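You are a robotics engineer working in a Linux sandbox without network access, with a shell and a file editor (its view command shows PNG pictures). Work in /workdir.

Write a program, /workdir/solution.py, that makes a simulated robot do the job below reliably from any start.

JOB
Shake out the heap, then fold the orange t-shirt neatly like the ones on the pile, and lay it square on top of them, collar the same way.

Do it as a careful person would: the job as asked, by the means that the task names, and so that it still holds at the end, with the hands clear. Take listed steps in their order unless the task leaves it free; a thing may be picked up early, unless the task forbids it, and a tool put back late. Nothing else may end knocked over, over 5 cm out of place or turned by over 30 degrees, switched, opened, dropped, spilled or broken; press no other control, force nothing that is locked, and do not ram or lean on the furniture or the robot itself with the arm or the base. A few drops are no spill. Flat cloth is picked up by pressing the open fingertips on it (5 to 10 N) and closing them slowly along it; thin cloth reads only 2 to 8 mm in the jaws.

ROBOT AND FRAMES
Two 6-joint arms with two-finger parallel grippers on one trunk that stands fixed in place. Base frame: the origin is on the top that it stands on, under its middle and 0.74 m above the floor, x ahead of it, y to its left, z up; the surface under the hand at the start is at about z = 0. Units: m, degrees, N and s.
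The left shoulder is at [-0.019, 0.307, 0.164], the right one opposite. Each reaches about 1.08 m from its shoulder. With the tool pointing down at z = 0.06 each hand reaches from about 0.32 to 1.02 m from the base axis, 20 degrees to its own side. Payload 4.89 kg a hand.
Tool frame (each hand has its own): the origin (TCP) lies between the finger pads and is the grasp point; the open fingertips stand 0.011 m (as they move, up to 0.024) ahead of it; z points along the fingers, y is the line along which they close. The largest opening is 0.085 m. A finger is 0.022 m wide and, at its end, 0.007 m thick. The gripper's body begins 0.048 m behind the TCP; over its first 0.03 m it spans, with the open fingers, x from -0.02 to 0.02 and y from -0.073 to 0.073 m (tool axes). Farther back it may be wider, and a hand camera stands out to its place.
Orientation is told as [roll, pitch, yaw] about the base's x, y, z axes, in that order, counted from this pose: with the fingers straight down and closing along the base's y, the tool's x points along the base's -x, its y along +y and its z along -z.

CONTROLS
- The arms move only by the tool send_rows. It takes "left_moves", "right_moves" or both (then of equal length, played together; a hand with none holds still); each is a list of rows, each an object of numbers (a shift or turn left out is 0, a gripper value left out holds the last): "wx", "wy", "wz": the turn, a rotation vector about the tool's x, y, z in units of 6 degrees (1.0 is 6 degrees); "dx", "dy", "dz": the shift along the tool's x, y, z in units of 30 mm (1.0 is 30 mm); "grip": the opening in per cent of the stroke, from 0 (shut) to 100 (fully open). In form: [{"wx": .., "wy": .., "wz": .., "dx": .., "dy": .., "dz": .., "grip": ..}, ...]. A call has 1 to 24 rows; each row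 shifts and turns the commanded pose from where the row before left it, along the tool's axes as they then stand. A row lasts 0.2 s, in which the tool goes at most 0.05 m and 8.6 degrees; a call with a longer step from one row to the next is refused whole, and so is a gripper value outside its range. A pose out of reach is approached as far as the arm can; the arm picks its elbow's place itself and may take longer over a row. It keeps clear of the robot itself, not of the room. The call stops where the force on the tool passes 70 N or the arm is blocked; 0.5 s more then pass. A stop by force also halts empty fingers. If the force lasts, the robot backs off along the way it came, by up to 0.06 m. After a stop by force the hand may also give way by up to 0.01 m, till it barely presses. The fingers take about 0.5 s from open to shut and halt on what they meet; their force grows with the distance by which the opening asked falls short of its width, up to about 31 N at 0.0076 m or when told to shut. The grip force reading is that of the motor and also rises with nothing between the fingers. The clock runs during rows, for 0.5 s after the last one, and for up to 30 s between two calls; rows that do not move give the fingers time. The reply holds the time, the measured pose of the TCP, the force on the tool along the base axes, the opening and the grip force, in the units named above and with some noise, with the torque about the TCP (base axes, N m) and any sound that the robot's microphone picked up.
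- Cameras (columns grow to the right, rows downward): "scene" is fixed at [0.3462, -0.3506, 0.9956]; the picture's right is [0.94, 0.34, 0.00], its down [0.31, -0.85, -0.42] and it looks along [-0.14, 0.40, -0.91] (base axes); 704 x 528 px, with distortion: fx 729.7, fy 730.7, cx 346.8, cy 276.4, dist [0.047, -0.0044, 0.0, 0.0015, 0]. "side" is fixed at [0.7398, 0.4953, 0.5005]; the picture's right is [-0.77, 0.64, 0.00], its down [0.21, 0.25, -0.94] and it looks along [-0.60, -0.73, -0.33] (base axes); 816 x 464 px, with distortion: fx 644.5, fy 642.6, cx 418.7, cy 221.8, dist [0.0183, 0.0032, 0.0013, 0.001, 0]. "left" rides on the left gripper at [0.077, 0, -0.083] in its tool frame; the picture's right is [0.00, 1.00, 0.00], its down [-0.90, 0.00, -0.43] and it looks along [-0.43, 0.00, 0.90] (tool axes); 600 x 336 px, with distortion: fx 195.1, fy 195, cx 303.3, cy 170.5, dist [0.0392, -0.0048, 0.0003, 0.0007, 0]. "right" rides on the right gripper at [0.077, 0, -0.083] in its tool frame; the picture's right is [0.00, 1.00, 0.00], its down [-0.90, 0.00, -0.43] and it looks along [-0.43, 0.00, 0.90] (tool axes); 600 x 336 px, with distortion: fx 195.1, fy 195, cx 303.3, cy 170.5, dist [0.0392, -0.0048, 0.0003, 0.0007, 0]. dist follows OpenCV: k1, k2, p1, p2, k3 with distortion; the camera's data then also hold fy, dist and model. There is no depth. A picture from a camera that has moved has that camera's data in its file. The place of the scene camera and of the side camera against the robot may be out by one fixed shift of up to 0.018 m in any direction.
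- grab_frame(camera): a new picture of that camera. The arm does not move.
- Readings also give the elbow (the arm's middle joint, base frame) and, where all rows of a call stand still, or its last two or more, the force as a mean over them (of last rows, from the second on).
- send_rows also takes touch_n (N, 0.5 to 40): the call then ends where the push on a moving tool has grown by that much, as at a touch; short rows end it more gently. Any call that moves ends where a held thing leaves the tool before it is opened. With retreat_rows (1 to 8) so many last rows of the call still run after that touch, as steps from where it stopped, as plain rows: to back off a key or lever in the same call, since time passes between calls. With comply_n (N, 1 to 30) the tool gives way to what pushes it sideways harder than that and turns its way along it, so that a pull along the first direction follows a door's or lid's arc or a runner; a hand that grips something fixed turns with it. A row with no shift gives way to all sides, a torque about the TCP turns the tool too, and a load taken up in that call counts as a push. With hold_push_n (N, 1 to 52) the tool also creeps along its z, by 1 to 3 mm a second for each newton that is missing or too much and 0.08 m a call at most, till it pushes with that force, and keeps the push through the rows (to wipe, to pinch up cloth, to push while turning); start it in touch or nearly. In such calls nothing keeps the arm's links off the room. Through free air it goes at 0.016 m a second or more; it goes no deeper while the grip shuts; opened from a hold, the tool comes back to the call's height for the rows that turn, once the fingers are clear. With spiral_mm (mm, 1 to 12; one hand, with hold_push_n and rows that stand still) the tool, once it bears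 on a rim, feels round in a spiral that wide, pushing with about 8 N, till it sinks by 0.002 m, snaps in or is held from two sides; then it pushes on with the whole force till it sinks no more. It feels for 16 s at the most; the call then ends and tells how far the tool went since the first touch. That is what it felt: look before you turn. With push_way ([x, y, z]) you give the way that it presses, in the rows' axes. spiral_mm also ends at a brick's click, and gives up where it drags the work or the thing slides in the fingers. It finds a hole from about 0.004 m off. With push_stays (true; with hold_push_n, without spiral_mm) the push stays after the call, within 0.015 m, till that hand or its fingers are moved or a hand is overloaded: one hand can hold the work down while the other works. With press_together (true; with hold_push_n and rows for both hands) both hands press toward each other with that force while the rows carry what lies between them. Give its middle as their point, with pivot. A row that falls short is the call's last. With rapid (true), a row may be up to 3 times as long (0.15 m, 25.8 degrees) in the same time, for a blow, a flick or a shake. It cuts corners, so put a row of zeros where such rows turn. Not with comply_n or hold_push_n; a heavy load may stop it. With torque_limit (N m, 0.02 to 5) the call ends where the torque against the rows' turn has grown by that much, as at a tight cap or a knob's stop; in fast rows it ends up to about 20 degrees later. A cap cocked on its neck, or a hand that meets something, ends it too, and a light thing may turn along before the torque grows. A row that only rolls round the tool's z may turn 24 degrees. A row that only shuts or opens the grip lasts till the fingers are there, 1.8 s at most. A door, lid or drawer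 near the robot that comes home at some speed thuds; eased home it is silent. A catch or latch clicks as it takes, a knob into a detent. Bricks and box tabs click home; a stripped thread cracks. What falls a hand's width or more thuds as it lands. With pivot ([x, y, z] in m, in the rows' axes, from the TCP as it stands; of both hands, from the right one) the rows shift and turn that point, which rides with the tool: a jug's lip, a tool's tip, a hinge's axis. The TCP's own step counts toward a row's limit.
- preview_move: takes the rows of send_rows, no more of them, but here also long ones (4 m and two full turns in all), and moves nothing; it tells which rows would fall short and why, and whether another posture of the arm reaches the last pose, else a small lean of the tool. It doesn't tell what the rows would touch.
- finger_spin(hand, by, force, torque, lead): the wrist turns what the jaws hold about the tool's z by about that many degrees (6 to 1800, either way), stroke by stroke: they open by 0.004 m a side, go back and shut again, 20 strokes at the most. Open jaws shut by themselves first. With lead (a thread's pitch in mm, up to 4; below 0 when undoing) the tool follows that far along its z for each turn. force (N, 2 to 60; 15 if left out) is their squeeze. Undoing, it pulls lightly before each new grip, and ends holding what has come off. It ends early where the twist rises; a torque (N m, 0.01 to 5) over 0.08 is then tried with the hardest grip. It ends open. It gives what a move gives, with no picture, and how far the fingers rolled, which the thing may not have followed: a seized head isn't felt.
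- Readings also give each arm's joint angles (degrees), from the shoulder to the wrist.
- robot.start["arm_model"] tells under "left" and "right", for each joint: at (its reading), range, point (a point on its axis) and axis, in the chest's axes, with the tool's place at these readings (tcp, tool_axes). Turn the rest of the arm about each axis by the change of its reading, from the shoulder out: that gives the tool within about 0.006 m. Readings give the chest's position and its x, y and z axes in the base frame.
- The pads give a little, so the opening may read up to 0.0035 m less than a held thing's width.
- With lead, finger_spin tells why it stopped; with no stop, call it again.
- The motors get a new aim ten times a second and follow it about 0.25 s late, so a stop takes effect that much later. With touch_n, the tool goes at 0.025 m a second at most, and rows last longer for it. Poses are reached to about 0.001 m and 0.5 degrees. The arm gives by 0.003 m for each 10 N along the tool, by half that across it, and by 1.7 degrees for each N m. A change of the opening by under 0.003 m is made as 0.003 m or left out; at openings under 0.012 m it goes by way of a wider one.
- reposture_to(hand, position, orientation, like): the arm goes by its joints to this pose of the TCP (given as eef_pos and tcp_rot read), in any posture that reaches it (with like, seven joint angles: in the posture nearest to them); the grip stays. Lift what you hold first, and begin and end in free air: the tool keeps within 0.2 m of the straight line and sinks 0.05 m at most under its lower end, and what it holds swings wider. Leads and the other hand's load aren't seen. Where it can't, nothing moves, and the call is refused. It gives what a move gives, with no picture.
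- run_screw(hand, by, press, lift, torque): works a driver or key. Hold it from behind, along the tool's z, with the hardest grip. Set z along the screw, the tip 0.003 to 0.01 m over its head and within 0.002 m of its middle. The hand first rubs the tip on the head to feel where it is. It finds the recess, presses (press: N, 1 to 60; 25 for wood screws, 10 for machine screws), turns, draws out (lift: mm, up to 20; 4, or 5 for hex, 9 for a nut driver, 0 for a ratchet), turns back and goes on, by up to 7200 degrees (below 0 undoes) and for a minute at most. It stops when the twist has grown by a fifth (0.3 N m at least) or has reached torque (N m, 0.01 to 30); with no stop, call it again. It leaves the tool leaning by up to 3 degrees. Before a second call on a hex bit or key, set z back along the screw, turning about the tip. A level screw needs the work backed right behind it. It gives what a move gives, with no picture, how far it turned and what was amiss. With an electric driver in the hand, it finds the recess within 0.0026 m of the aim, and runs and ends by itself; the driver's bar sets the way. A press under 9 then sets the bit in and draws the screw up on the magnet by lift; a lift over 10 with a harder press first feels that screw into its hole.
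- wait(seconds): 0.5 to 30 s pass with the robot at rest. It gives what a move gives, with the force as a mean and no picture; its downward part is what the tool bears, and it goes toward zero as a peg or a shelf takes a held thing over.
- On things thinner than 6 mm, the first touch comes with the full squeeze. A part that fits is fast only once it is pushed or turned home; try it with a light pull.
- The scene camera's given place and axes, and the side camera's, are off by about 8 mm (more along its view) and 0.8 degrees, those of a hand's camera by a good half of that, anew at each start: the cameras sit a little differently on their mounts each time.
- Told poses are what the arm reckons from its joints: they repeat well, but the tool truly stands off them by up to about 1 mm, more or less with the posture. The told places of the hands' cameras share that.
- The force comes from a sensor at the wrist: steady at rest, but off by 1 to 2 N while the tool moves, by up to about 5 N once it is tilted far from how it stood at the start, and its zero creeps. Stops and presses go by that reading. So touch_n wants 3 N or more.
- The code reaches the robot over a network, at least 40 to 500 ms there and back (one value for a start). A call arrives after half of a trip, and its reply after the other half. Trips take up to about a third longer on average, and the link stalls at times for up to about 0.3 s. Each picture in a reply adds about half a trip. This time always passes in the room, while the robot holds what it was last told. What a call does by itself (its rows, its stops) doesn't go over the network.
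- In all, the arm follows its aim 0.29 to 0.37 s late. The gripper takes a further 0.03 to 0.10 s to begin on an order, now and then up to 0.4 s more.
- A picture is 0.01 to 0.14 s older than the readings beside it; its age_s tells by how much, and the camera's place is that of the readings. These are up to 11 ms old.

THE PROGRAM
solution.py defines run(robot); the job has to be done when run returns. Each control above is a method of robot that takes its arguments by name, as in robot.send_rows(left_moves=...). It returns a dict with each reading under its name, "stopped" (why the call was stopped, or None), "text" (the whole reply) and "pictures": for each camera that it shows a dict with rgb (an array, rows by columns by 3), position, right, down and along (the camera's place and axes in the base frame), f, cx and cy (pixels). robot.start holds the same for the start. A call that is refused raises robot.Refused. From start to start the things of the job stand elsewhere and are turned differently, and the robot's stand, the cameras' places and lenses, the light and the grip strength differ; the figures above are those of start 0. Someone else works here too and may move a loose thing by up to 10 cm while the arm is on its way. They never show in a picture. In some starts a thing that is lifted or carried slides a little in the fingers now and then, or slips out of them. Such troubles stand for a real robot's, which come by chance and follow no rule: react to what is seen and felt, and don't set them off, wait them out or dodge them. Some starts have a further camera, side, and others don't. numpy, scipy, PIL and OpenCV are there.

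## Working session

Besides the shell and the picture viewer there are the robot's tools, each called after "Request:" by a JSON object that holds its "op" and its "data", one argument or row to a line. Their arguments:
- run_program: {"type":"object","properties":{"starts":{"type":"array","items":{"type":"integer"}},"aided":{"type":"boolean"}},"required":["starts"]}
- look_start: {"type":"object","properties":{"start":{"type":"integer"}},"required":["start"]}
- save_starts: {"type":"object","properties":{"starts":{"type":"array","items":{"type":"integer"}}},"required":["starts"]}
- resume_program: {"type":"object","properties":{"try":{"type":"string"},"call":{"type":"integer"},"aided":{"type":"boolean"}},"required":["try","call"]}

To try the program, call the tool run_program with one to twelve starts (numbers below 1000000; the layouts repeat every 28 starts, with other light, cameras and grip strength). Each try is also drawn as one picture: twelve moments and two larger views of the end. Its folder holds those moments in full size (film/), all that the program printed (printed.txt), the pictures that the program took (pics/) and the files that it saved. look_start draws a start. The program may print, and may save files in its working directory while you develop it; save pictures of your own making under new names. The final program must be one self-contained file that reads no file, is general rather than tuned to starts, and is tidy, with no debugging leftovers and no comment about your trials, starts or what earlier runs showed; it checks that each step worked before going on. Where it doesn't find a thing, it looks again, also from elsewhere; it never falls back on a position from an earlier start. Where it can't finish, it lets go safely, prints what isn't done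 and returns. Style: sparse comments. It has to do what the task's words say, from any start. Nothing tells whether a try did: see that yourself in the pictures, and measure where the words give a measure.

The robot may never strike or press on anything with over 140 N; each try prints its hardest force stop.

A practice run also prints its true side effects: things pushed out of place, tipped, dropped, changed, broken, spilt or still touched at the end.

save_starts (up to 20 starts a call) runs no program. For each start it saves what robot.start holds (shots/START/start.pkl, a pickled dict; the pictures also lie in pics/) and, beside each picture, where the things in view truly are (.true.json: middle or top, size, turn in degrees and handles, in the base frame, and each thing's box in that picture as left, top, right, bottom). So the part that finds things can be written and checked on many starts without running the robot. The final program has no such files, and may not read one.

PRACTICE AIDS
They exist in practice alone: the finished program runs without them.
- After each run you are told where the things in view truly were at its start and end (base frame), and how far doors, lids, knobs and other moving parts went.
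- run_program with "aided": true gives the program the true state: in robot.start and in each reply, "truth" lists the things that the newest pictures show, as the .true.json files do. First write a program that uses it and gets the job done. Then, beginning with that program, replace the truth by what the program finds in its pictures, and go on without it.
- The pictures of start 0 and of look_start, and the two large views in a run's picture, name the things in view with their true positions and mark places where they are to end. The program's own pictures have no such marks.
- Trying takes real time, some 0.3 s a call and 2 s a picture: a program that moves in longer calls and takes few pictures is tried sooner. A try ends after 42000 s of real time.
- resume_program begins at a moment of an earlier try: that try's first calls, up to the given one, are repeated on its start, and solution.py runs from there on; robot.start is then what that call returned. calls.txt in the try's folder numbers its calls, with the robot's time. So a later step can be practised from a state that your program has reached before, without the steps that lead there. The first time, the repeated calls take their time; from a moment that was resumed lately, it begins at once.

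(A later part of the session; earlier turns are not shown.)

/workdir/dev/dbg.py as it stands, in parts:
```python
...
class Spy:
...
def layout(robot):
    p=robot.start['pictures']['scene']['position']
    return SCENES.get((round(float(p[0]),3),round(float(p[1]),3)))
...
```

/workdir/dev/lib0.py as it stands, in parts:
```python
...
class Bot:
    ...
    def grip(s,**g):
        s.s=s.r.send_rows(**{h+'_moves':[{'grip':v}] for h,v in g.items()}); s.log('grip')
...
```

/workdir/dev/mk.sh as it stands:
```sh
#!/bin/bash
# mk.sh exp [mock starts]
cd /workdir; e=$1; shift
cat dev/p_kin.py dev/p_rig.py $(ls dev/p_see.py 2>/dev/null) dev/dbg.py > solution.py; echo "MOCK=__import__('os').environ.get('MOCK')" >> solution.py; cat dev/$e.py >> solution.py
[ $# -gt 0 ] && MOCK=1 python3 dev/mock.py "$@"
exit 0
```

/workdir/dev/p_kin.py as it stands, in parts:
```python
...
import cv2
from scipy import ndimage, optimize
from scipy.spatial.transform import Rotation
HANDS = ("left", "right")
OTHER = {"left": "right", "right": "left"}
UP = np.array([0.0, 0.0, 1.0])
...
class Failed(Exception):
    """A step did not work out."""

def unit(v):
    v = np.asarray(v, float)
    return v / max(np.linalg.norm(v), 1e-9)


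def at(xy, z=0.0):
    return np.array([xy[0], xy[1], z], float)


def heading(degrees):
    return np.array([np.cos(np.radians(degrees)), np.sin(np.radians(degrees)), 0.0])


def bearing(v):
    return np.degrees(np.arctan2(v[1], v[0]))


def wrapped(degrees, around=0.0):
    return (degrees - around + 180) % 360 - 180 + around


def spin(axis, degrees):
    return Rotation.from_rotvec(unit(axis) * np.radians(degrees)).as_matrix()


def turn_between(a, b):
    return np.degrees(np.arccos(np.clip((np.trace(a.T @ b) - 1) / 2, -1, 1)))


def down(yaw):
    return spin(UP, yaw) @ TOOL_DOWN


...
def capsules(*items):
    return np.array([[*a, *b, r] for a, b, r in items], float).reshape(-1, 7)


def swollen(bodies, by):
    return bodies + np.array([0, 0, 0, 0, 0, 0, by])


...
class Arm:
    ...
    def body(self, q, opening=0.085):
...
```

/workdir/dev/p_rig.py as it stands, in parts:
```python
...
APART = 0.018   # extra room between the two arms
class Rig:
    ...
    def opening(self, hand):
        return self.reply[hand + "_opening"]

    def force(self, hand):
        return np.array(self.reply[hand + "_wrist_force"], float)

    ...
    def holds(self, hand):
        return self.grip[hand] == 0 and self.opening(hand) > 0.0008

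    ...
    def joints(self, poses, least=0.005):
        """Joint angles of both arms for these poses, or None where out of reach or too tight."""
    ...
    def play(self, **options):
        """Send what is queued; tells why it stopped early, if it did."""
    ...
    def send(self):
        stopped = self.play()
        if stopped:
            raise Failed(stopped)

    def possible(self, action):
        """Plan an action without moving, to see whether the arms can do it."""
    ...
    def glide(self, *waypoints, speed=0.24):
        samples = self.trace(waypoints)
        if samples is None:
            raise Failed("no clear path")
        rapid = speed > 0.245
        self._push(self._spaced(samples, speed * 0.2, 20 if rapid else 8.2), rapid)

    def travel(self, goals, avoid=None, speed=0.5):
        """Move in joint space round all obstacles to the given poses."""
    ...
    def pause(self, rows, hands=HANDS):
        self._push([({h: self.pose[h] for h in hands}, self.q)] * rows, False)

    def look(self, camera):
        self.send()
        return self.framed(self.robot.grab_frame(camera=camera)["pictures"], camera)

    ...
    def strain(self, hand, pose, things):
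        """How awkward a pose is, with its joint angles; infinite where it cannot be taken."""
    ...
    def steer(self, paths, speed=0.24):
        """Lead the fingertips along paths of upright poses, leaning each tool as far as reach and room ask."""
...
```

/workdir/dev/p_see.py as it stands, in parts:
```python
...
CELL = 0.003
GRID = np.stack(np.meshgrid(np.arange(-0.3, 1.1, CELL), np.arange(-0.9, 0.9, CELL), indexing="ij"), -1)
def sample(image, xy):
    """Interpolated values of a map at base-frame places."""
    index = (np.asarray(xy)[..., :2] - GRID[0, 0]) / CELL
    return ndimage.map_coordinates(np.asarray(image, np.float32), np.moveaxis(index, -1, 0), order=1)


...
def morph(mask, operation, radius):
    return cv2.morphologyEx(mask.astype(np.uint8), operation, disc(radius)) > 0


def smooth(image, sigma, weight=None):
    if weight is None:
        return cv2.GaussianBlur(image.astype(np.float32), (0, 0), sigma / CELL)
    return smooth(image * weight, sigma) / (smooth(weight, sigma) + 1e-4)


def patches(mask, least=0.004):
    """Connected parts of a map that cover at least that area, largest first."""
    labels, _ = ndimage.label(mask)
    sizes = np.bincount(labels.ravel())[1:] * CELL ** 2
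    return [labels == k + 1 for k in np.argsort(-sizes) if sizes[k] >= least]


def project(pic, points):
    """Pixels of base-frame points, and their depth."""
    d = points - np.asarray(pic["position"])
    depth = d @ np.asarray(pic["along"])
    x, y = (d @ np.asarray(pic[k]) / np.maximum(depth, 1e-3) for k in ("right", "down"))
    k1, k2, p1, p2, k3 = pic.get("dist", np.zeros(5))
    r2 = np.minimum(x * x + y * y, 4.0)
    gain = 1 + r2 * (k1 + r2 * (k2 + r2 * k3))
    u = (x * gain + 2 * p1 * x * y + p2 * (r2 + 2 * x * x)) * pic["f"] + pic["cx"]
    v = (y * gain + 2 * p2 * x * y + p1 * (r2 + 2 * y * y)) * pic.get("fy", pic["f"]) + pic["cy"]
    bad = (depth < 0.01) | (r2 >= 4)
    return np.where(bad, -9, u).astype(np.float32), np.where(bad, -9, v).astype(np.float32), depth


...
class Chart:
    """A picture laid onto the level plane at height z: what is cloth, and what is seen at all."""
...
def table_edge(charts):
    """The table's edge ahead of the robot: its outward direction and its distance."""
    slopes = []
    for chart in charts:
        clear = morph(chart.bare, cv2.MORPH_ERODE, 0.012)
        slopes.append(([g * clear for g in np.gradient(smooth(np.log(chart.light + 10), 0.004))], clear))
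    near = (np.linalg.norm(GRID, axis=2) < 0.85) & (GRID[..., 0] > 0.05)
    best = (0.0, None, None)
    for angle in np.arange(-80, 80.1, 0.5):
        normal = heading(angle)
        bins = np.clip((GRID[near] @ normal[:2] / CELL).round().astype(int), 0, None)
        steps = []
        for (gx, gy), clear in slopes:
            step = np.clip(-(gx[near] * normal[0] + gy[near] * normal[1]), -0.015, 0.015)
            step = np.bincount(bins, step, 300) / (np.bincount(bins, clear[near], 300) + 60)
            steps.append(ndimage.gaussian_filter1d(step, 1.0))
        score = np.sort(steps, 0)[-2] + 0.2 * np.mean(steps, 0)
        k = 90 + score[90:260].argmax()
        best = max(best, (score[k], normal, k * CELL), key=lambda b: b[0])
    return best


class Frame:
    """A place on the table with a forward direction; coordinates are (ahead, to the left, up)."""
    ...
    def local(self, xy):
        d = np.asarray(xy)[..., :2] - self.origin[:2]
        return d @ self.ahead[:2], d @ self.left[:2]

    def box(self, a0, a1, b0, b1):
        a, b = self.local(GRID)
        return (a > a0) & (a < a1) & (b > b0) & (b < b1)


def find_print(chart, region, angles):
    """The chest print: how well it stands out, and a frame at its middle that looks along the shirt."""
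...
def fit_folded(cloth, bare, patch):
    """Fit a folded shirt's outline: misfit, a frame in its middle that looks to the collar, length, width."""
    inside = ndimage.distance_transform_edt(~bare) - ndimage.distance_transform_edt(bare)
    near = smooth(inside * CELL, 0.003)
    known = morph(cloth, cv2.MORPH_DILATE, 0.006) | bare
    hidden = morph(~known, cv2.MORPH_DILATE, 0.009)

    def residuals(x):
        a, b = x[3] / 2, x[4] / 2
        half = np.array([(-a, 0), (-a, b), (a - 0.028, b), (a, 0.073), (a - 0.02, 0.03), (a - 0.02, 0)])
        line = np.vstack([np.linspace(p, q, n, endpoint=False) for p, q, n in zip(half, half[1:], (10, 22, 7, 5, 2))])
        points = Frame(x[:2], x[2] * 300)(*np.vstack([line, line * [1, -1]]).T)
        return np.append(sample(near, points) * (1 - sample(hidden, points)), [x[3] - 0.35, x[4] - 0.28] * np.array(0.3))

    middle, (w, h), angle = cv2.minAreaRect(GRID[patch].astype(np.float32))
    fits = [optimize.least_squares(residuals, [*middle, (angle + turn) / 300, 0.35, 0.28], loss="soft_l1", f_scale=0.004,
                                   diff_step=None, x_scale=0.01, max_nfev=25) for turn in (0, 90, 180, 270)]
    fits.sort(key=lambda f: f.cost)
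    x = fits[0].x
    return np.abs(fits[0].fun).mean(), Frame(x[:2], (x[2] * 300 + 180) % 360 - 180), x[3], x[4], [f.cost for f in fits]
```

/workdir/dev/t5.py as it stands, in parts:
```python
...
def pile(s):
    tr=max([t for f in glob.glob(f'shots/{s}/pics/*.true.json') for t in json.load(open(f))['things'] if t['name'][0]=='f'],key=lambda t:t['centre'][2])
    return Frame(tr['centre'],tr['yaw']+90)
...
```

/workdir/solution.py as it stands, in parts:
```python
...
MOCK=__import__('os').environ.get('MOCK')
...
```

View /workdir/v/a.jpg

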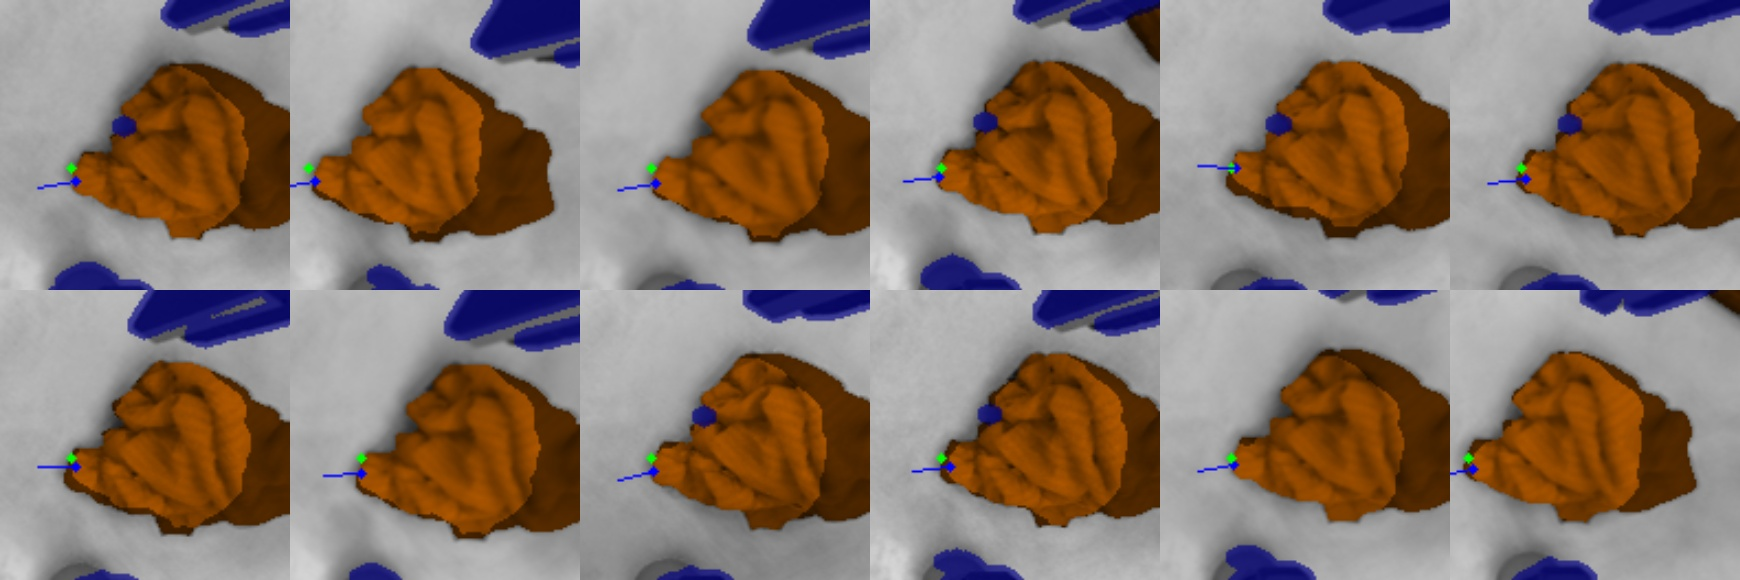

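```bash
cd /workdir; python3 - <<'EOF'
s=open('dev/p_see.py').read()
s=s.replace("x[3], x[4], [f.cost for f in fits]","x[3], x[4]").replace("diff_step=None, ","")
s=s.replace("    return best\n\n\nclass Frame","    return best\n\n\nclass Frame")
s+='''

def merged(charts):
    """Cloth that no view contradicts, and table that some view shows bare."""
    bare = np.any([chart.bare for chart in charts], 0)
    return np.any([chart.cloth for chart in charts], 0) & ~bare, bare


def extreme(patch, merit):
    """The tip of a patch where a map is highest, and the way it points."""
    tip = GRID[patch & (merit > merit[patch].max() - 0.006)]
    tip = tip[np.linalg.norm(tip - GRID[patch][merit[patch].argmax()], axis=1) < 0.04].mean(0)
    behind = GRID[patch & (np.linalg.norm(GRID - tip, axis=2) < 0.05)].mean(0)
    return at(tip), unit(at(tip - behind))


def border(chart, starts, way, length):
    """How far from each start the cloth ends on bare table; NaN where that is not seen."""
    steps = np.arange(0, length, 0.001)
    points = starts[:, None] + steps[:, None] * way
    cloth, seen = sample(smooth(chart.cloth, 0.002), points) > 0.5, sample(chart.seen, points) > 0.5
    first = (~cloth).argmax(1)
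    good = (first > 0) & seen[np.arange(len(first)), np.minimum(first + 5, len(steps) - 1)]
    return np.where(good, steps[first], np.nan)


def line_fit(x, y):
    """Offset and slope of the straight line that most points lie on, or None."""
    x, y = x[np.isfinite(y)], y[np.isfinite(y)]
    if len(x) < 6:
        return None
    slope, offset = stats.siegelslopes(y, x)
    return offset, slope
'''
open('dev/p_see.py','w').write(s)
s=open('dev/p_kin.py').read()
s=s.replace("import ndimage, optimize","import ndimage, optimize, stats")
open('dev/p_kin.py','w').write(s)
EOF
cat > dev/p_hand.py <<'EOF'


# ------------------------------------------------------------- cloth handling

def fingertips(width):
    """How far the fingertips stand ahead of the TCP at this opening."""
    return np.sqrt(0.0575 ** 2 - (width / 2 - 0.005) ** 2) - 0.0335


class Hands(Rig):
    def __init__(self, robot):
        super().__init__(robot)
        self.bias = {h: np.zeros(3) for h in HANDS}

    def fingers(self, hands, width, rows=3):
        self.grip.update({h: width / 0.00085 for h in hands})
        self.pause(rows, hands)

    def photo(self, hand):
        pic = self.look(hand)
        return dict(pic, position=pic["position"] + self.pose[hand][1] @ self.bias[hand])

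    def view_pose(self, hand, target, yaw, back=0.0, height=0.5):
        axes = spin(heading(yaw - 90), np.degrees(np.arctan2(back, height)) - 15) @ down(yaw)
        return at(target, height) - back * heading(yaw) - axes @ [0.077, 0, -0.083], axes

    def view(self, hand, target, yaws=None, avoid=None):
        """Take a picture from above a place."""
        self.grip[hand] = 100.0
        things = np.vstack([self.things, swollen(self.body(OTHER[hand]), APART), capsules() if avoid is None else avoid])
        straight = bearing(at(target) - self.arm[hand].base)
        options = []
        for k, yaw in enumerate(straight + np.array([0, -30, 30, -60, 60, -90, 90]) if yaws is None else yaws):
            for back in (0.0, 0.08, 0.16, 0.24):
                pose = self.view_pose(hand, target, yaw, back)
                options.append((self.strain(hand, pose, things)[0] + 0.3 * k + (back / 0.07) ** 2, pose))
        self.travel({hand: min(options, key=lambda o: o[0])[1]}, avoid)
        return self.photo(hand)

    def park(self, hand):
        p = np.array([0.42, 0.5 * self.arm[hand].side, 0.38])
        self.travel({hand: (p, down(bearing(p - self.arm[hand].base)))})

    def carry(self, *legs, speed=0.24, square=True):
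        """Lead held cloth through places; the jaws turn into line with it, or else keep their angle to it."""
        hands = list(legs[0])
        places = [{h: self.tip(h) for h in hands}]
        for leg in legs:
            here = places[-1]
            count = 1 + int(max(np.linalg.norm(leg[h] - here[h]) for h in hands) / 0.13)
            places += [{h: here[h] + (leg[h] - here[h]) * k / count for h in hands} for k in range(1, count + 1)]
        paths = {}
        for h in hands:
            yaw, paths[h] = bearing(-self.upright[h][:, 0]), []
            for last, place in zip(places, places[1:]):
                out = bearing(place[h] - self.arm[h].base)
                line, before = (bearing(p[OTHER[h]] - p[h]) if len(hands) == 2 else out for p in (place, last))
                yaw = wrapped(yaw, out)
                yaw += np.clip(wrapped(line, out) - yaw, -30, 30) if square else wrapped(line - before)
                paths[h].append((place[h], down(yaw)))
        self.steer(paths, speed)

    def span(self):
        """The frame midway between both hands that has the left one on its left, and their distance."""
        left, right = self.tip("left"), self.tip("right")
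        return Frame((left + right) / 2, bearing(left - right) - 90), np.linalg.norm(left - right)

    def bring(self, frame, width, *stations, **options):
        """Carry with both hands level and that far apart, through stations (ahead, height) in a frame."""
        here, apart = self.span()
        height, turn = self.tip("left")[2], frame.angle - here.angle
        count = 1 + int(abs(wrapped(turn)) / 20)
        legs = []
        for t in np.arange(1, count) / count:
            between = Frame(here.origin + t * (frame(stations[0][0]) - here.origin), here.angle + t * wrapped(turn))
            half = (apart + t * (width - apart)) / 2
            legs.append({h: between(0, half * self.arm[h].side, height + t * (stations[0][1] - height)) for h in HANDS})
        legs += [{h: frame(a, width / 2 * self.arm[h].side, z) for h in HANDS} for a, z in stations]
        self.carry(*legs, **options)

    def lift(self, hands, by, speed=0.24):
        self.glide({h: (self.pose[h][0] + by * UP, self.pose[h][1]) for h in hands}, speed=speed)

    def shake(self, hands, times=2, depth=0.13):
        for by in (-depth, depth) * times:
            self.lift(hands, by, 0.72)
            self.pause(1, hands)

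    def stretch(self):
        """Move both hands apart till the cloth between them is taut; gives their distance."""
        frame, width = self.span()
        slack = None
        while True:
            self.pause(2)
            self.send()
            pull = (self.force("right") - self.force("left")) @ frame.left / 2
            slack = pull if slack is None else slack
            if pull - slack > 1.1 or width > 0.8:
                return width
            width += 0.035
            self.glide({h: (p + 0.0175 * self.arm[h].side * frame.left, axes) for h, (p, axes) in self.pose.items()})

    def grasps(self, spots, height, play):
        """Poses to pinch at the spots {hand: (place, closing direction)}, the best first."""
        options = {h: [] for h in spots}
        for h, (place, jaw) in spots.items():
            for flip, yaw, tilt in itertools.product((90, -90), (0, -play / 2, play / 2, -play, play), (0, -12, 12, -24, 24, -36, 36)):
                upright = down(bearing(jaw) + flip + yaw)
                axes = spin(upright[:, 1], tilt) @ upright
                pose = place + height * -axes[:, 2], axes
                cost, q = self.strain(h, pose, self.things)
                if q is not None:
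                    if len(spots) == 2:
                        cost += 3 * (upright[:, 0] @ (spots[OTHER[h]][0] - place) > 0)
                    options[h].append((cost + (2 * yaw / play) ** 2 + (tilt / 18) ** 2 + (q[5] / 150) ** 2, pose, upright))
            options[h] = sorted(options[h], key=lambda o: o[0])[:25]
        for choice in sorted(itertools.product(*options.values()), key=lambda c: sum(o[0] for o in c)):
            poses = {h: o[1] for h, o in zip(spots, choice)}
            if self.joints(poses) and self.joints({h: (p + 0.07 * UP, axes) for h, (p, axes) in poses.items()}):
                yield poses, {h: o[2] for h, o in zip(spots, choice)}

    def pinch(self, spots, width=0.055, play=30, then=None, feel=False, push=7, rows=5):
        """Press the open fingertips on the cloth and close them, in a way that lets `then` follow."""
        hands = tuple(spots)
        self.grip.update({h: width / 0.00085 for h in hands})
        tried = []
        for poses, upright in self.grasps(spots, fingertips(width) + 0.005, play):
            def rehearsal():
                self.grip.update({h: 0.0 for h in hands})
                self.pose, self.q, self.upright = {**self.pose, **poses}, self.joints(poses), {**self.upright, **upright}
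                then()

            if sum(all(turn_between(upright[h], old[h]) < 90 for h in hands) for old in tried) < 2:
                if then is None or self.possible(rehearsal):
                    break
                tried.append(upright)
        else:
            raise Failed("the cloth lies out of reach")
        self.upright = {**self.upright, **upright}
        self.travel({h: (p + 0.06 * UP, axes) for h, (p, axes) in poses.items()})
        if feel:
            self.send()
            self.glide(poses, speed=0.1)
            self.play(touch_n=4)
        else:
            self.glide(poses, speed=0.2)
            self.send()
        self.pause(2, hands)
        for _ in range(3):
            start = {h: min(self.opening(h), width) for h in hands}
            for k in range(rows)[::-1]:
                self.grip.update({h: start[h] / 0.00085 * k / rows for h in hands})
                self.pause(1, hands)
            if not self.play(hold_push_n=push):
                break
        if not all(self.holds(h) for h in hands):
            raise Missed("the fingers caught no cloth")

    def release(self, hands, width=0.05, rise=0.1):
        self.fingers(hands, width)
        self.send()
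        self.carry({h: self.tip(h) + rise * UP for h in hands}, square=False)
EOF
python3 - <<'EOF'
s=open('/workdir/dev/p_kin.py').read()
s=s.replace('def unit(v):','class Missed(Failed):\n    """A pinch came up empty."""\n\n\ndef unit(v):')
open('/workdir/dev/p_kin.py','w').write(s)
EOF
cat > dev/p_job.py <<'EOF'


# ------------------------------------------------------------------- the job

BODY = 0.235    # half the width of the shirt's body
P = dict(fold=0.19, near=0.19, far=0.2, collar=0.27, line=0.14, end=0.02, jaw=0.055, push=7, rows=5, drop=0.03, hang=0.262,
         over=0.0, low=0.014, shake=1, bow=0.015, edge=0.0, turn=65)


class Job:
    def __init__(self, robot):
        self.rig = Hands(robot)
        self.pile = None

    def chart(self, pic, z=0.004):
        """A picture on the table's plane, without the pile and without what lies past the edge."""
        chart = Chart(pic, z)
        eye = at(pic["position"])
        corners = self.pile(*np.array([[1, 1, -1, -1], [1, -1, 1, -1]]) * (self.size[:, None] / 2 + 0.015))
        outline = np.vstack([corners, eye + (corners - eye) * pic["position"][2] / (pic["position"][2] - self.top)])
        hidden = np.zeros(GRID.shape[:2], np.uint8)
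        cv2.fillConvexPoly(hidden, cv2.convexHull(((outline[:, :2] - GRID[0, 0]) / CELL)[:, ::-1].astype(np.int32)), 1)
        free = (hidden == 0) & (self.table.local(GRID)[0] < self.edge)
        chart.cloth, chart.seen, chart.bare = chart.cloth & free, chart.seen & free, chart.bare & free
        return chart

    def shirt(self, charts, region=True):
        found = patches(merged(charts)[0] & region)
        if not found:
            raise Failed("the shirt is not in view")
        return found[0]

    # -- finding the things

    def survey(self):
        rig = self.rig
        for place in ((0.36, 0.2, 0.45), (0.46, 0.25, 0.55), (0.3, 0.3, 0.6)):
            spots = {h: np.array(place) * [1, rig.arm[h].side, 1] for h in HANDS}
            yaws = {h: bearing(spots[h] - rig.arm[h].base) for h in HANDS}
            rig.travel({h: (spots[h], spin(heading(yaws[h] - 90), -10) @ down(yaws[h])) for h in HANDS})
            pics = [rig.photo(h) for h in HANDS]
            contrast, normal, self.edge = table_edge([Chart(pic, 0.0) for pic in pics])
            found = patches(merged([Chart(pic, 0.03) for pic in pics])[0], 0.015)
            if contrast > 0.006 and len(found) >= 2:
                break
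        else:
            raise Failed("the table's edge, the pile and the heap were not all found")
        pile, self.heap = (at(GRID[patch].mean(0)) for patch in found[:2])
        self.side = 1 if np.cross(pile, normal)[2] > 0 else -1
        self.near = "right" if self.side > 0 else "left"
        self.table = Frame((0, 0), bearing(normal), self.side)
        self.middle = self.table(self.edge - 0.245, -0.235)
        rig.park(OTHER[self.near])
        self.gauge(pile)

    def outline(self, pic):
        chart = Chart(pic, self.top)
        for patch in patches(chart.cloth, 0.05):
            misfit, frame, length, width = fit_folded(chart.cloth, chart.bare, patch)
            contrast, mark = find_print(chart, patch, frame.angle + np.arange(-4, 5, 2))
            if misfit < 0.006 and contrast > 0.1:
                return frame, np.array([length, width]), mark
        raise Failed("the pile was not recognised")

    def gauge(self, place):
        """Measure the pile from three sides, which also gives its height and the camera's own error."""
        rig, hand = self.rig, self.near
        self.top = 0.03
        out = bearing(place - rig.arm[hand].base)
        first = rig.view(hand, place, out + self.side * np.array([90, 75, 60]))
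        p, axes = rig.pose[hand]
        rig.travel({hand: (p - 0.16 * heading(out), axes)})
        second = rig.photo(hand)
        eyes = [at(pic["position"]) for pic in (first, second)]
        marks = [self.outline(pic)[2].origin for pic in (first, second)]
        shrink = np.linalg.norm(eyes[0] - eyes[1]) ** 2 / ((eyes[0] - eyes[1]) @ (eyes[0] - marks[0] - eyes[1] + marks[1]))
        self.top = float(np.clip(first["position"][2] - shrink * (first["position"][2] - self.top), 0.015, 0.1))
        third = rig.view(hand, place, out - self.side * np.array([90, 75, 60]))
        error = self.outline(third)[0].origin - self.outline(first)[0].origin
        rig.bias[hand] = np.linalg.lstsq((axes - rig.pose[hand][1])[:2], error[:2], rcond=0.2)[0]
        self.note_pile(dict(third, position=third["position"] + rig.pose[hand][1] @ rig.bias[hand]))

    def note_pile(self, pic):
        self.pile, self.size, self.mark = self.outline(pic)
        self.held = 1 if self.pile.left @ self.pile.origin < 0 else -1

    # -- shaking out

    def take_heap(self, hand, merit=None):
        """Pinch the part of the shirt that sticks out most."""
        rig = self.rig
        rig.park(OTHER[hand])
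        patch = self.shirt([self.chart(rig.view(hand, self.heap), 0.012)])
        self.heap = at(GRID[patch].mean(0))
        if merit is None:
            core = ndimage.distance_transform_edt(patch)
            merit = ndimage.distance_transform_edt(~morph(patch, cv2.MORPH_OPEN, min(0.065, 0.8 * CELL * core.max()))) * CELL
        tip, out = extreme(patch, merit)
        rig.pinch({hand: (tip - 0.014 * out, out)}, 0.07)

    def take_tip(self, hand):
        """Let the shirt hang from one hand, trail it on the table, and pinch its end with the other."""
        rig, other = self.rig, OTHER[hand]
        way = Frame(self.middle, 55 * rig.arm[hand].side)
        rig.carry({hand: at(rig.tip(hand), 0.13)}, {hand: way(-0.02, 0, 0.82)}, speed=0.4)
        rig.shake((hand,))
        rig.carry({hand: way(-0.16, 0, 0.76)}, {hand: way(0.36, 0, 0.24)}, {hand: way(0.45, 0, 0.22)}, speed=0.3)
        chart = self.chart(rig.view(other, way(-0.1), avoid=capsules((way(-0.1), rig.tip(hand), 0.07))))
        tip, out = extreme(self.shirt([chart], way.box(-0.4, 0.4, -0.25, 0.25)), np.linalg.norm(GRID - rig.tip(hand)[:2], axis=2))
        rig.pinch({other: (tip - 0.018 * out, out)})

    def hem_corners(self, charts):
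        """The near corners of the shirt as (left, right), if a straight hem runs between them."""
        patch = self.shirt(charts, Frame(self.middle, 0).box(-0.25, 0.12, -0.36, 0.36))
        x, y = GRID[..., 0], GRID[..., 1]
        left, right = (extreme(patch, side * y - x)[0] for side in (1, -1))
        hem = Frame((left + right) / 2, bearing(left - right) - 90)
        half = np.linalg.norm(left - right) / 2
        filled = patch[hem.box(0.015, 0.07, -half, half)].mean() if half > 0.05 else 0
        straight = hem.local(GRID[patch])[0].min() > -0.045
        return (left, right) if 0.2 < half < 0.27 and abs(hem.angle) < 18 and filled > 0.85 and straight else None

    def spread(self):
        """From corner to corner, till the shirt hangs by its sleeves and its hem can be laid out."""
        rig, bench = self.rig, Frame(self.middle, 0)
        for _ in range(4):
            rig.lift(HANDS, 0.1)
            rig.bring(bench, min(rig.span()[1], 0.66), (0.05, 0.6), speed=0.35)
            width = rig.stretch() - 0.04
            rig.bring(bench, width, (0.05, 0.6))
            rig.shake(HANDS)
            rig.bring(bench, width, (-0.1, 0.535), (0.1, 0.345), (0.22, 0.305))
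            charts = [self.chart(rig.photo(h)) for h in HANDS]
            if self.hem_corners(charts):
                rig.bring(bench, 0.3, (0.16, 0.18))
                rig.bring(bench, 0.26, (0.14, 0.08))
                return rig.release(HANDS, 0.06)
            region = bench.box(-0.25, 0.12, -0.36, 0.36)
            corner = extreme(self.shirt(charts, region), -GRID[..., 0])[0]
            hand = min(HANDS, key=lambda h: np.linalg.norm(rig.tip(h) - corner))
            side = rig.arm[hand].side
            rig.carry({hand: bench(0.12, 0.17 * side, 0.08), OTHER[hand]: bench(0.22, -0.3 * side, 0.23)})
            rig.release((hand,), 0.06)
            patch = self.shirt([self.chart(rig.view(hand, bench(-0.05)))], region)
            tip, out = extreme(patch, -GRID @ unit([1, -0.25 * side]))
            rig.pinch({hand: (tip - 0.022 * out, out)})
        raise Failed("the shirt did not open out")

    def take_hem(self):
        rig = self.rig
        rig.park(self.near)
        corners = self.hem_corners([self.chart(rig.view(OTHER[self.near], self.middle - [0.05, 0, 0]))])
        if corners is None:
            raise Failed("the hem does not lie straight")
        hem = Frame(corners[1], bearing(corners[0] - corners[1]) - 90)
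        rig.pinch({"left": (corners[0] + 0.016 * hem.ahead - 0.022 * hem.left, hem.ahead),
                   "right": (hem(0.016, 0.022), hem.ahead)})

    def lay_flat(self):
        """Lay the shirt out from its hem, collar first, and let the hem hang over the table's edge."""
        rig, edge = self.rig, self.edge
        beside = -self.table.local(self.pile(*np.array([[1, 1, -1, -1], [1, -1, 1, -1]]) * self.size[:, None] / 2))[1].max()
        lane = Frame(self.table(0, -np.clip(beside - 0.265, 0.17, 0.235)), self.table.angle)
        width = min(rig.span()[1], 0.43) - 0.005
        rig.lift(HANDS, 0.1)
        rig.bring(lane, width, (0.22, 0.73), speed=0.35)
        rig.shake(HANDS)
        land = max(edge - 0.41, 0.075)
        tuck = land - (edge - 0.41)
        rig.bring(lane, width, (land, 0.7), (land - 0.01, 0.63 - tuck), (land + 0.24, 0.42 - tuck), (edge + 0.2, 0.1))
        rig.pause(2)
        rig.floor = -0.2
        rig.bring(lane, width, (edge + 0.1, P["drop"]), speed=0.2)
        rig.release(HANDS, 0.05, 0.15 - P["drop"])
        rig.floor = 0.0
        rig.park(OTHER[self.near])
        return lane, self.chart(rig.view(self.near, lane(edge - 0.17)))

    # -- folding

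    def read_flat(self, lane, chart):
        """The frame in the middle of the line for the half fold, looking to the hem; None without the print."""
        contrast, mark = find_print(chart, lane.box(0.05, self.edge - 0.1, -0.08, 0.08), lane.angle + np.arange(-12, 13, 2))
        if contrast < 0.11:
            return None
        along = np.arange(0.09, 0.24, 0.008)
        left, right = (line_fit(along, 0.15 + border(chart, mark(along, 0.15 * side + 0 * along), side * mark.left, 0.15)) for side in (1, -1))
        print("flat", round(contrast, 2), mark.origin, mark.angle, left, right)
        sides = [(side, line[0] + line[1] * P["fold"], line[1]) for side, line in ((1, left), (-1, right)) if line and abs(line[1]) < 0.25]
        shift = np.mean([0] + [side * (b - BODY) for side, b, _ in sides if abs(b - BODY) < 0.03])
        turn = np.mean([0, 0] + [side * slope for side, _, slope in sides])
        return Frame(mark(P["fold"], shift), mark.angle + np.degrees(turn))

    def bench(self):
        """Where the half-folded shirt fits best between mast, pile, arms and table edge."""
        angle = self.table.angle + (self.side * P["turn"] if self.held == self.side else 180)
        base = self.rig.arm[self.near].base

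        def margin(frame):
            a, b = frame.local((0.025, 0))
            ends = np.abs(self.pile.local(frame(np.zeros(9), np.linspace(-BODY, BODY, 9)))) - self.size[:, None] / 2
            return min(np.hypot(max(a - 0.37, 0), max(abs(b) - BODY, 0)) - 0.06,
                       np.linalg.norm(np.maximum(ends, 0), axis=0).min() - 0.02,
                       min(self.edge - self.table.local(frame(0.02, side * 0.17))[0] for side in (1, -1)),
                       (self.edge + 0.07 - max(self.table.local(frame(0.3, side * BODY))[0] for side in (1, -1))) / 2,
                       min(np.linalg.norm((frame(0, side * P["near"]) - base)[:2]) for side in (1, -1)) - 0.265)

        return max((Frame((x, y), angle) for x in np.arange(0.25, 0.55, 0.01) for y in np.arange(-0.3, 0.3, 0.01)), key=margin)

    def halve(self, crease):
        """Lift the shirt by the line of its half fold and lay it down with the collar half on top."""
        rig, bench = self.rig, self.bench()
        reach = {h: rig.arm[h].side * (P["near"] if h == self.near else P["far"]) for h in HANDS}
        width, middle = reach["left"] - reach["right"], sum(reach.values()) / 2
        lane = Frame(bench(0, -middle), bench.angle + 180)
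        hang = P["fold"] + 0.16

        def fold():
            rig.bring(rig.span()[0], width, (-0.01, 0.08), (-0.05, hang + 0.08), speed=0.3, square=False)
            rig.bring(lane, width, (-0.2, hang + 0.1), speed=0.3, square=False)
            rig.shake(HANDS, P["shake"], 0.08)
            rig.bring(lane, width, (-hang - 0.01, hang + 0.04), square=False)
            rig.pause(2)
            rig.bring(lane, width, (-hang + 0.02, hang - 0.01), (-0.2, 0.22), (-0.09, 0.11), (-0.012, 0.012), speed=0.2, square=False)

        rig.pinch({h: (crease(0, reach[h]), crease.ahead) for h in HANDS}, play=10, then=fold)
        fold()
        rig.release(HANDS, 0.04)
        return bench

    def read_half(self, bench):
        """The frame in the middle of the folded end, looking to the collar."""
        chart = self.chart(self.rig.view(self.near, bench(0.17, 0.03 * self.held)), 0.006)
        contrast, mark = find_print(chart, bench.box(0.1, 0.27, -0.08, 0.08), bench.angle + np.arange(-12, 13, 2))
        across = np.arange(-0.16, 0.161, 0.01)
        end = line_fit(across, 0.08 + border(chart, mark(-0.08 + 0 * across, across), -mark.ahead, 0.2))
        print("half", round(contrast, 2), mark.origin, mark.angle, end)
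        if contrast < 0.11 or end is None:
            raise Failed("the half fold did not come out flat")
        return Frame(mark(-end[0]), mark.angle + np.degrees(end[1])), end[0]

    def stack(self, half):
        """Lift the shirt by the line of one side fold; laying it on the pile folds both sides under."""
        rig, held = self.rig, self.held
        spots = {h: half(P["collar"] if rig.arm[h].side == held else P["end"], held * P["line"]) for h in HANDS}
        width = P["collar"] - P["end"]
        spare = (self.size[0] - P["fold"] - 0.165) / 2
        lane = Frame(self.pile(spare - self.size[0] / 2 + P["end"] + width / 2, -held * self.size[1] / 2), self.pile.angle - 90 * held)
        top, hang = self.top, P["hang"]

        def within_reach(h):
            ahead = np.arange(P["over"], -0.12, -0.002)
            far = np.linalg.norm((lane(ahead, width / 2 * rig.arm[h].side + 0 * ahead) - rig.arm[h].base)[:, :2], axis=1)
            return ahead[(far < 1.065).argmax()]

        turn = {h: within_reach(h) for h in HANDS}
        print("turn", turn)

        def place(where):
            return {h: lane(where(turn[h])[0], width / 2 * rig.arm[h].side, top + where(turn[h])[1]) for h in HANDS}

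        def fold():
            here = rig.span()[0]
            rig.bring(here, width, (0.02, 0.1), (0.08, 0.56), speed=0.3, square=False)
            rig.shake(HANDS, P["shake"], 0.06)
            rig.bring(lane, width, (-0.24, top + 0.53), speed=0.24, square=False)
            rig.pause(3)
            rig.carry(place(lambda a: (a - 0.21, hang + a + 0.21)), place(lambda a: (a, hang + a)), speed=0.16, square=False)
            rig.pause(1)
            end = -self.size[1] + 0.012 - P["edge"]
            legs = [place(lambda a: (a + t * (end - a), (hang + a) * (1 - t) + P["low"] * t + P["bow"] * bow))
                    for t, bow in ((0.2, -0.7), (0.5, 0.5), (0.8, 1), (1, 0))]
            rig.carry(*legs, speed=0.12, square=False)

        rig.pinch({h: (spots[h], half.left) for h in HANDS}, P["jaw"], play=10, then=fold, push=P["push"], rows=P["rows"])
        fold()
        rig.release(HANDS, 0.04, 0.12)

    def run(self):
        rig = self.rig
        self.survey()
        self.take_heap("left")
        self.take_tip("left")
        self.spread()
        self.take_hem()
        crease = self.read_flat(*self.lay_flat())
        bench = self.halve(crease)
        rig.park(OTHER[self.near])
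        self.note_pile(rig.view(self.near, self.pile.origin))
        half, _ = self.read_half(bench)
        self.stack(half)
        rig.park(OTHER[self.near])
        rig.view(self.near, self.pile.origin)
EOF
cat > dev/d1.py <<'EOF'

VAR={}
def truth_pile(robot):
    return max([t for t in robot.start['truth'] if t['name'].startswith('folded')],key=lambda t:t['centre'][2])
class MockJob(Job):
    def survey(s):
        import json,glob
        L=s.L; tr=max([t for f in glob.glob(f'/workdir/shots/{L}/pics/*.true.json') for t in json.load(open(f))['things'] if t['name'][0]=='f'],key=lambda t:t['centre'][2])
        s.tp=Frame(tr['centre'],tr['yaw']+90); s.heap=at(s.spy.tr['centre']); s.edge=.5 if L in(2,3,10,15,26) else .45
        s.side=-1 if L==4 else 1; s.near='right' if s.side>0 else 'left'; s.table=Frame((0,0),45*s.side,s.side); s.middle=s.table(s.edge-.245,-.235)
        s.rig.park(OTHER[s.near]); s.gauge(s.tp.origin); s.top=.04; s.rig.bias[s.near]*=0; s.n=0
    def outline(s,pic): return s.tp,np.array([.347,.28]),s.tp
    def chart(s,pic,z=0): return None
    def shirt(s,c,region=True):
        import inspect; who=inspect.stack()[1].function
        if who=='take_heap': p=at(s.spy.tr['own_corners'][2]); q=s.heap
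        elif who=='take_tip': p=Frame(s.middle,55)(-.2); q=s.middle
        else: p=s.middle+[-.07,-.12,0]; q=p+[.1,.04,0]
        f=Frame(p,bearing(q-p)); a,b=f.local(GRID); return (a>0)&(a<.12)&(abs(b)<a*.7)
    def hem_corners(s,c):
        s.n+=1
        return None if s.n==1 else (s.middle+[-.03,.24,0],s.middle+[-.055,-.23,0])
    def read_flat(s,lane,chart): return Frame(lane(s.edge-.05),lane.angle)
    def read_half(s,bench): s.rig.view(s.near,bench(.17,.03*s.held)); print('bench',bench.origin,bench.angle); return bench,.19
def run(robot):
    L=layout(robot); spy=Spy(robot); P.update(VAR.get(L,{})); print('layout',L,VAR.get(L))
    job=(MockJob if MOCK else Job)(spy); job.L=L; job.spy=spy
    if MOCK: job.rig.stretch=lambda: (job.rig.send(),.7 if job.n==0 else .6)[1]
    try: job.run()
    except Exception as e:
        import traceback; traceback.print_exc(file=_sys.stdout)
        if MOCK: print('FAILED',L,repr(e),[f.name for f in traceback.extract_tb(e.__traceback__)])
EOF
sed -i 's#dev/dbg.py >#dev/p_hand.py dev/p_job.py dev/dbg.py >#' dev/mk.sh; time dev/mk.sh d1 1 2>&1 | cut -c1-170 | grep -v '  T '
```

```text
layout 1 None
  1 send12 rapid t=3.3 r=0  |l 0.420 0.500 0.380 F0.0,0.0,0.0 o85.0 |r 0.546 -0.353 0.400 F0.0,0.0,0.0 o85.0
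  2 grab_frame right
  3 send2 rapid t=5.2 r=0  |l 0.420 0.500 0.380 F0.0,0.0,0.0 o85.0 |r 0.387 -0.358 0.400 F0.0,0.0,0.0 o85.0
  4 grab_frame right
  5 send10 rapid t=8.7 r=0  |l 0.420 0.500 0.380 F0.0,0.0,0.0 o85.0 |r 0.550 -0.459 0.400 F0.0,0.0,0.0 o85.0
  6 grab_frame right
  7 send12 rapid t=12.6 r=0  |l 0.235 -0.174 0.400 F0.0,0.0,0.0 o85.0 |r 0.420 -0.500 0.380 F0.0,0.0,0.0 o85.0
  8 grab_frame left
  9 send6 rapid t=15.3 r=0  |l 0.275 -0.072 0.021 F0.0,0.0,0.0 o70.0 |r 0.420 -0.500 0.380 F0.0,0.0,0.0 o85.0
 10 send7 hold_ t=17.6 r=0  |l 0.275 -0.072 0.021 F0.0,0.0,0.0 o4.0 |r 0.420 -0.500 0.380 F0.0,0.0,0.0 o85.0
 11 send22 rapid t=22.9 r=0  |l 0.292 -0.022 0.830 F0.0,0.0,0.0 o4.0 |r 0.420 -0.500 0.380 F0.0,0.0,0.0 o85.0
 12 send23 rapid t=28.4 r=0  |l 0.573 0.347 0.240 F0.0,0.0,0.0 o4.0 |r 0.281 -0.058 0.400 F0.0,0.0,0.0 o85.0
 13 grab_frame right
 14 send7 rapid t=31.3 r=1  |l 0.573 0.347 0.240 F0.0,0.0,0.0 o4.0 |r 0.210 -0.166 0.024 F0.0,0.0,0.0 o55.0
 15 send7 hold_ t=33.6 r=1  |l 0.573 0.347 0.240 F0.0,0.0,0.0 o4.0 |r 0.210 -0.166 0.024 F0.0,0.0,0.0 o4.0
 16 send12 rapid t=36.9 r=1  |l 0.357 0.310 0.620 F0.0,0.0,0.0 o4.0 |r 0.357 -0.352 0.620 F0.0,0.0,0.0 o4.0
 17 send12 rapid t=40.2 r=1  |l 0.357 0.310 0.620 F0.0,0.0,0.0 o4.0 |r 0.357 -0.352 0.620 F0.0,0.0,0.0 o4.0
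 18 send13 t=43.7 r=1  |l 0.531 0.309 0.325 F0.0,0.0,0.0 o4.0 |r 0.535 -0.351 0.325 F0.0,0.0,0.0 o4.0
 19 grab_frame left
 20 grab_frame right
 21 send10 t=47.8 r=1  |l 0.531 0.279 0.250 F0.0,0.0,0.0 o4.0 |r 0.435 -0.189 0.100 F0.0,0.0,0.0 o60.0
 22 send7 rapid t=50.1 r=1  |l 0.531 0.279 0.250 F0.0,0.0,0.0 o4.0 |r 0.285 0.026 0.400 F0.0,0.0,0.0 o85.0
 23 grab_frame right
 24 send6 rapid t=52.8 r=1  |l 0.531 0.279 0.250 F0.0,0.0,0.0 o4.0 |r 0.266 -0.131 0.024 F0.0,0.0,0.0 o55.0
 25 send7 hold_ t=55.1 r=1  |l 0.531 0.279 0.250 F0.0,0.0,0.0 o4.0 |r 0.266 -0.131 0.024 F0.0,0.0,0.0 o4.0
 26 send11 rapid t=58.2 r=1  |l 0.358 0.250 0.620 F0.0,0.0,0.0 o4.0 |r 0.357 -0.292 0.620 F0.0,0.0,0.0 o4.0
 27 send12 rapid t=61.5 r=1  |l 0.357 0.261 0.620 F0.0,0.0,0.0 o4.0 |r 0.357 -0.303 0.620 F0.0,0.0,0.0 o4.0
 28 send13 t=65.0 r=1  |l 0.531 0.259 0.325 F0.0,0.0,0.0 o4.0 |r 0.531 -0.301 0.325 F0.0,0.0,0.0 o4.0
 29 grab_frame left
 30 grab_frame right
 31 send10 t=69.1 r=1  |l 0.451 0.109 0.100 F0.0,0.0,0.0 o60.0 |r 0.451 -0.151 0.100 F0.0,0.0,0.0 o60.0
 32 send13 rapid t=72.6 r=1  |l 0.283 -0.069 0.400 F0.0,0.0,0.0 o85.0 |r 0.420 -0.500 0.380 F0.0,0.0,0.0 o60.0
 33 grab_frame left
 34 send7 rapid t=75.5 r=2  |l 0.296 0.196 0.024 F0.0,0.0,0.0 o55.0 |r 0.273 -0.230 0.024 F0.0,0.0,0.0 o55.0
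 35 send7 hold_ t=77.8 r=2  |l 0.296 0.196 0.024 F0.0,0.0,0.0 o4.0 |r 0.273 -0.230 0.024 F0.0,0.0,0.0 o4.0
 36 send19 rapid t=82.5 r=2  |l 0.170 0.146 0.748 F0.0,0.0,0.0 o4.0 |r 0.461 -0.166 0.746 F0.0,0.0,0.0 o4.0
 37 send19 rapid t=87.2 r=2  |l 0.233 0.194 0.415 F0.0,0.0,0.0 o4.0 |r 0.529 -0.102 0.416 F0.0,0.0,0.0 o4.0
 38 send19 t=91.9 r=2  |l 0.410 0.371 0.050 F0.0,0.0,0.0 o50.0 |r 0.704 0.074 0.050 F0.0,0.0,0.0 o50.0
 39 send11 rapid t=95.0 r=2  |l 0.420 0.500 0.380 F0.0,0.0,0.0 o50.0 |r 0.394 0.076 0.400 F0.0,0.0,0.0 o85.0
 40 grab_frame right
 41 send7 rapid t=97.9 r=3  |l 0.308 0.258 0.024 F0.0,0.0,0.0 o55.0 |r 0.583 -0.018 0.024 F0.0,0.0,0.0 o55.0
 42 send7 hold_ t=100.2 r=3  |l 0.308 0.258 0.024 F0.0,0.0,0.0 o4.0 |r 0.583 -0.018 0.024 F0.0,0.0,0.0 o4.0
 43 send21 rapid t=105.3 r=3  |l 0.498 0.163 0.455 F0.0,0.0,0.0 o4.0 |r 0.129 0.030 0.455 F0.0,0.0,0.0 o4.0
 44 send21 t=110.4 r=3  |l 0.574 -0.050 0.032 F0.0,0.0,0.0 o40.0 |r 0.210 -0.180 0.032 F0.0,0.0,0.0 o40.0
 45 send18 rapid t=114.9 r=3  |l 0.420 0.500 0.380 F0.0,0.0,0.0 o40.0 |r 0.601 -0.404 0.400 F0.0,0.0,0.0 o85.0
 46 grab_frame right
 47 send6 rapid t=117.6 r=3  |l 0.420 0.500 0.380 F0.0,0.0,0.0 o40.0 |r 0.329 0.066 0.400 F0.0,0.0,0.0 o85.0
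 48 grab_frame right
bench [ 0.39 -0.13  0.  ] 110
turn {'left': np.float64(0.0), 'right': np.float64(0.0)}
 49 send9 rapid t=120.9 r=4  |l 0.166 0.076 0.024 F0.0,0.0,0.0 o55.0 |r 0.252 -0.159 0.024 F0.0,0.0,0.0 o55.0
 50 send7 hold_ t=123.2 r=4  |l 0.166 0.076 0.024 F0.0,0.0,0.0 o4.0 |r 0.252 -0.159 0.024 F0.0,0.0,0.0 o4.0
 51 send20 rapid t=128.1 r=4  |l 0.390 -0.085 0.584 F0.0,0.0,0.0 o4.0 |r 0.353 -0.335 0.585 F0.0,0.0,0.0 o4.0
 52 send20 t=133.0 r=4  |l 0.705 -0.394 0.312 F0.0,0.0,0.0 o4.0 |r 0.576 -0.615 0.322 F0.0,0.0,0.0 o4.0
 53 send20 t=137.9 r=4  |l 0.494 -0.258 0.074 F0.0,0.0,0.0 o40.0 |r 0.354 -0.465 0.074 F0.0,0.0,0.0 o40.0
 54 send16 rapid t=142.0 r=4  |l 0.420 0.500 0.380 F0.0,0.0,0.0 o40.0 |r 0.601 -0.404 0.400 F0.0,0.0,0.0 o85.0
 55 grab_frame right
real	0m4.999s
user	0m4.998s
sys	0m0.122s
```

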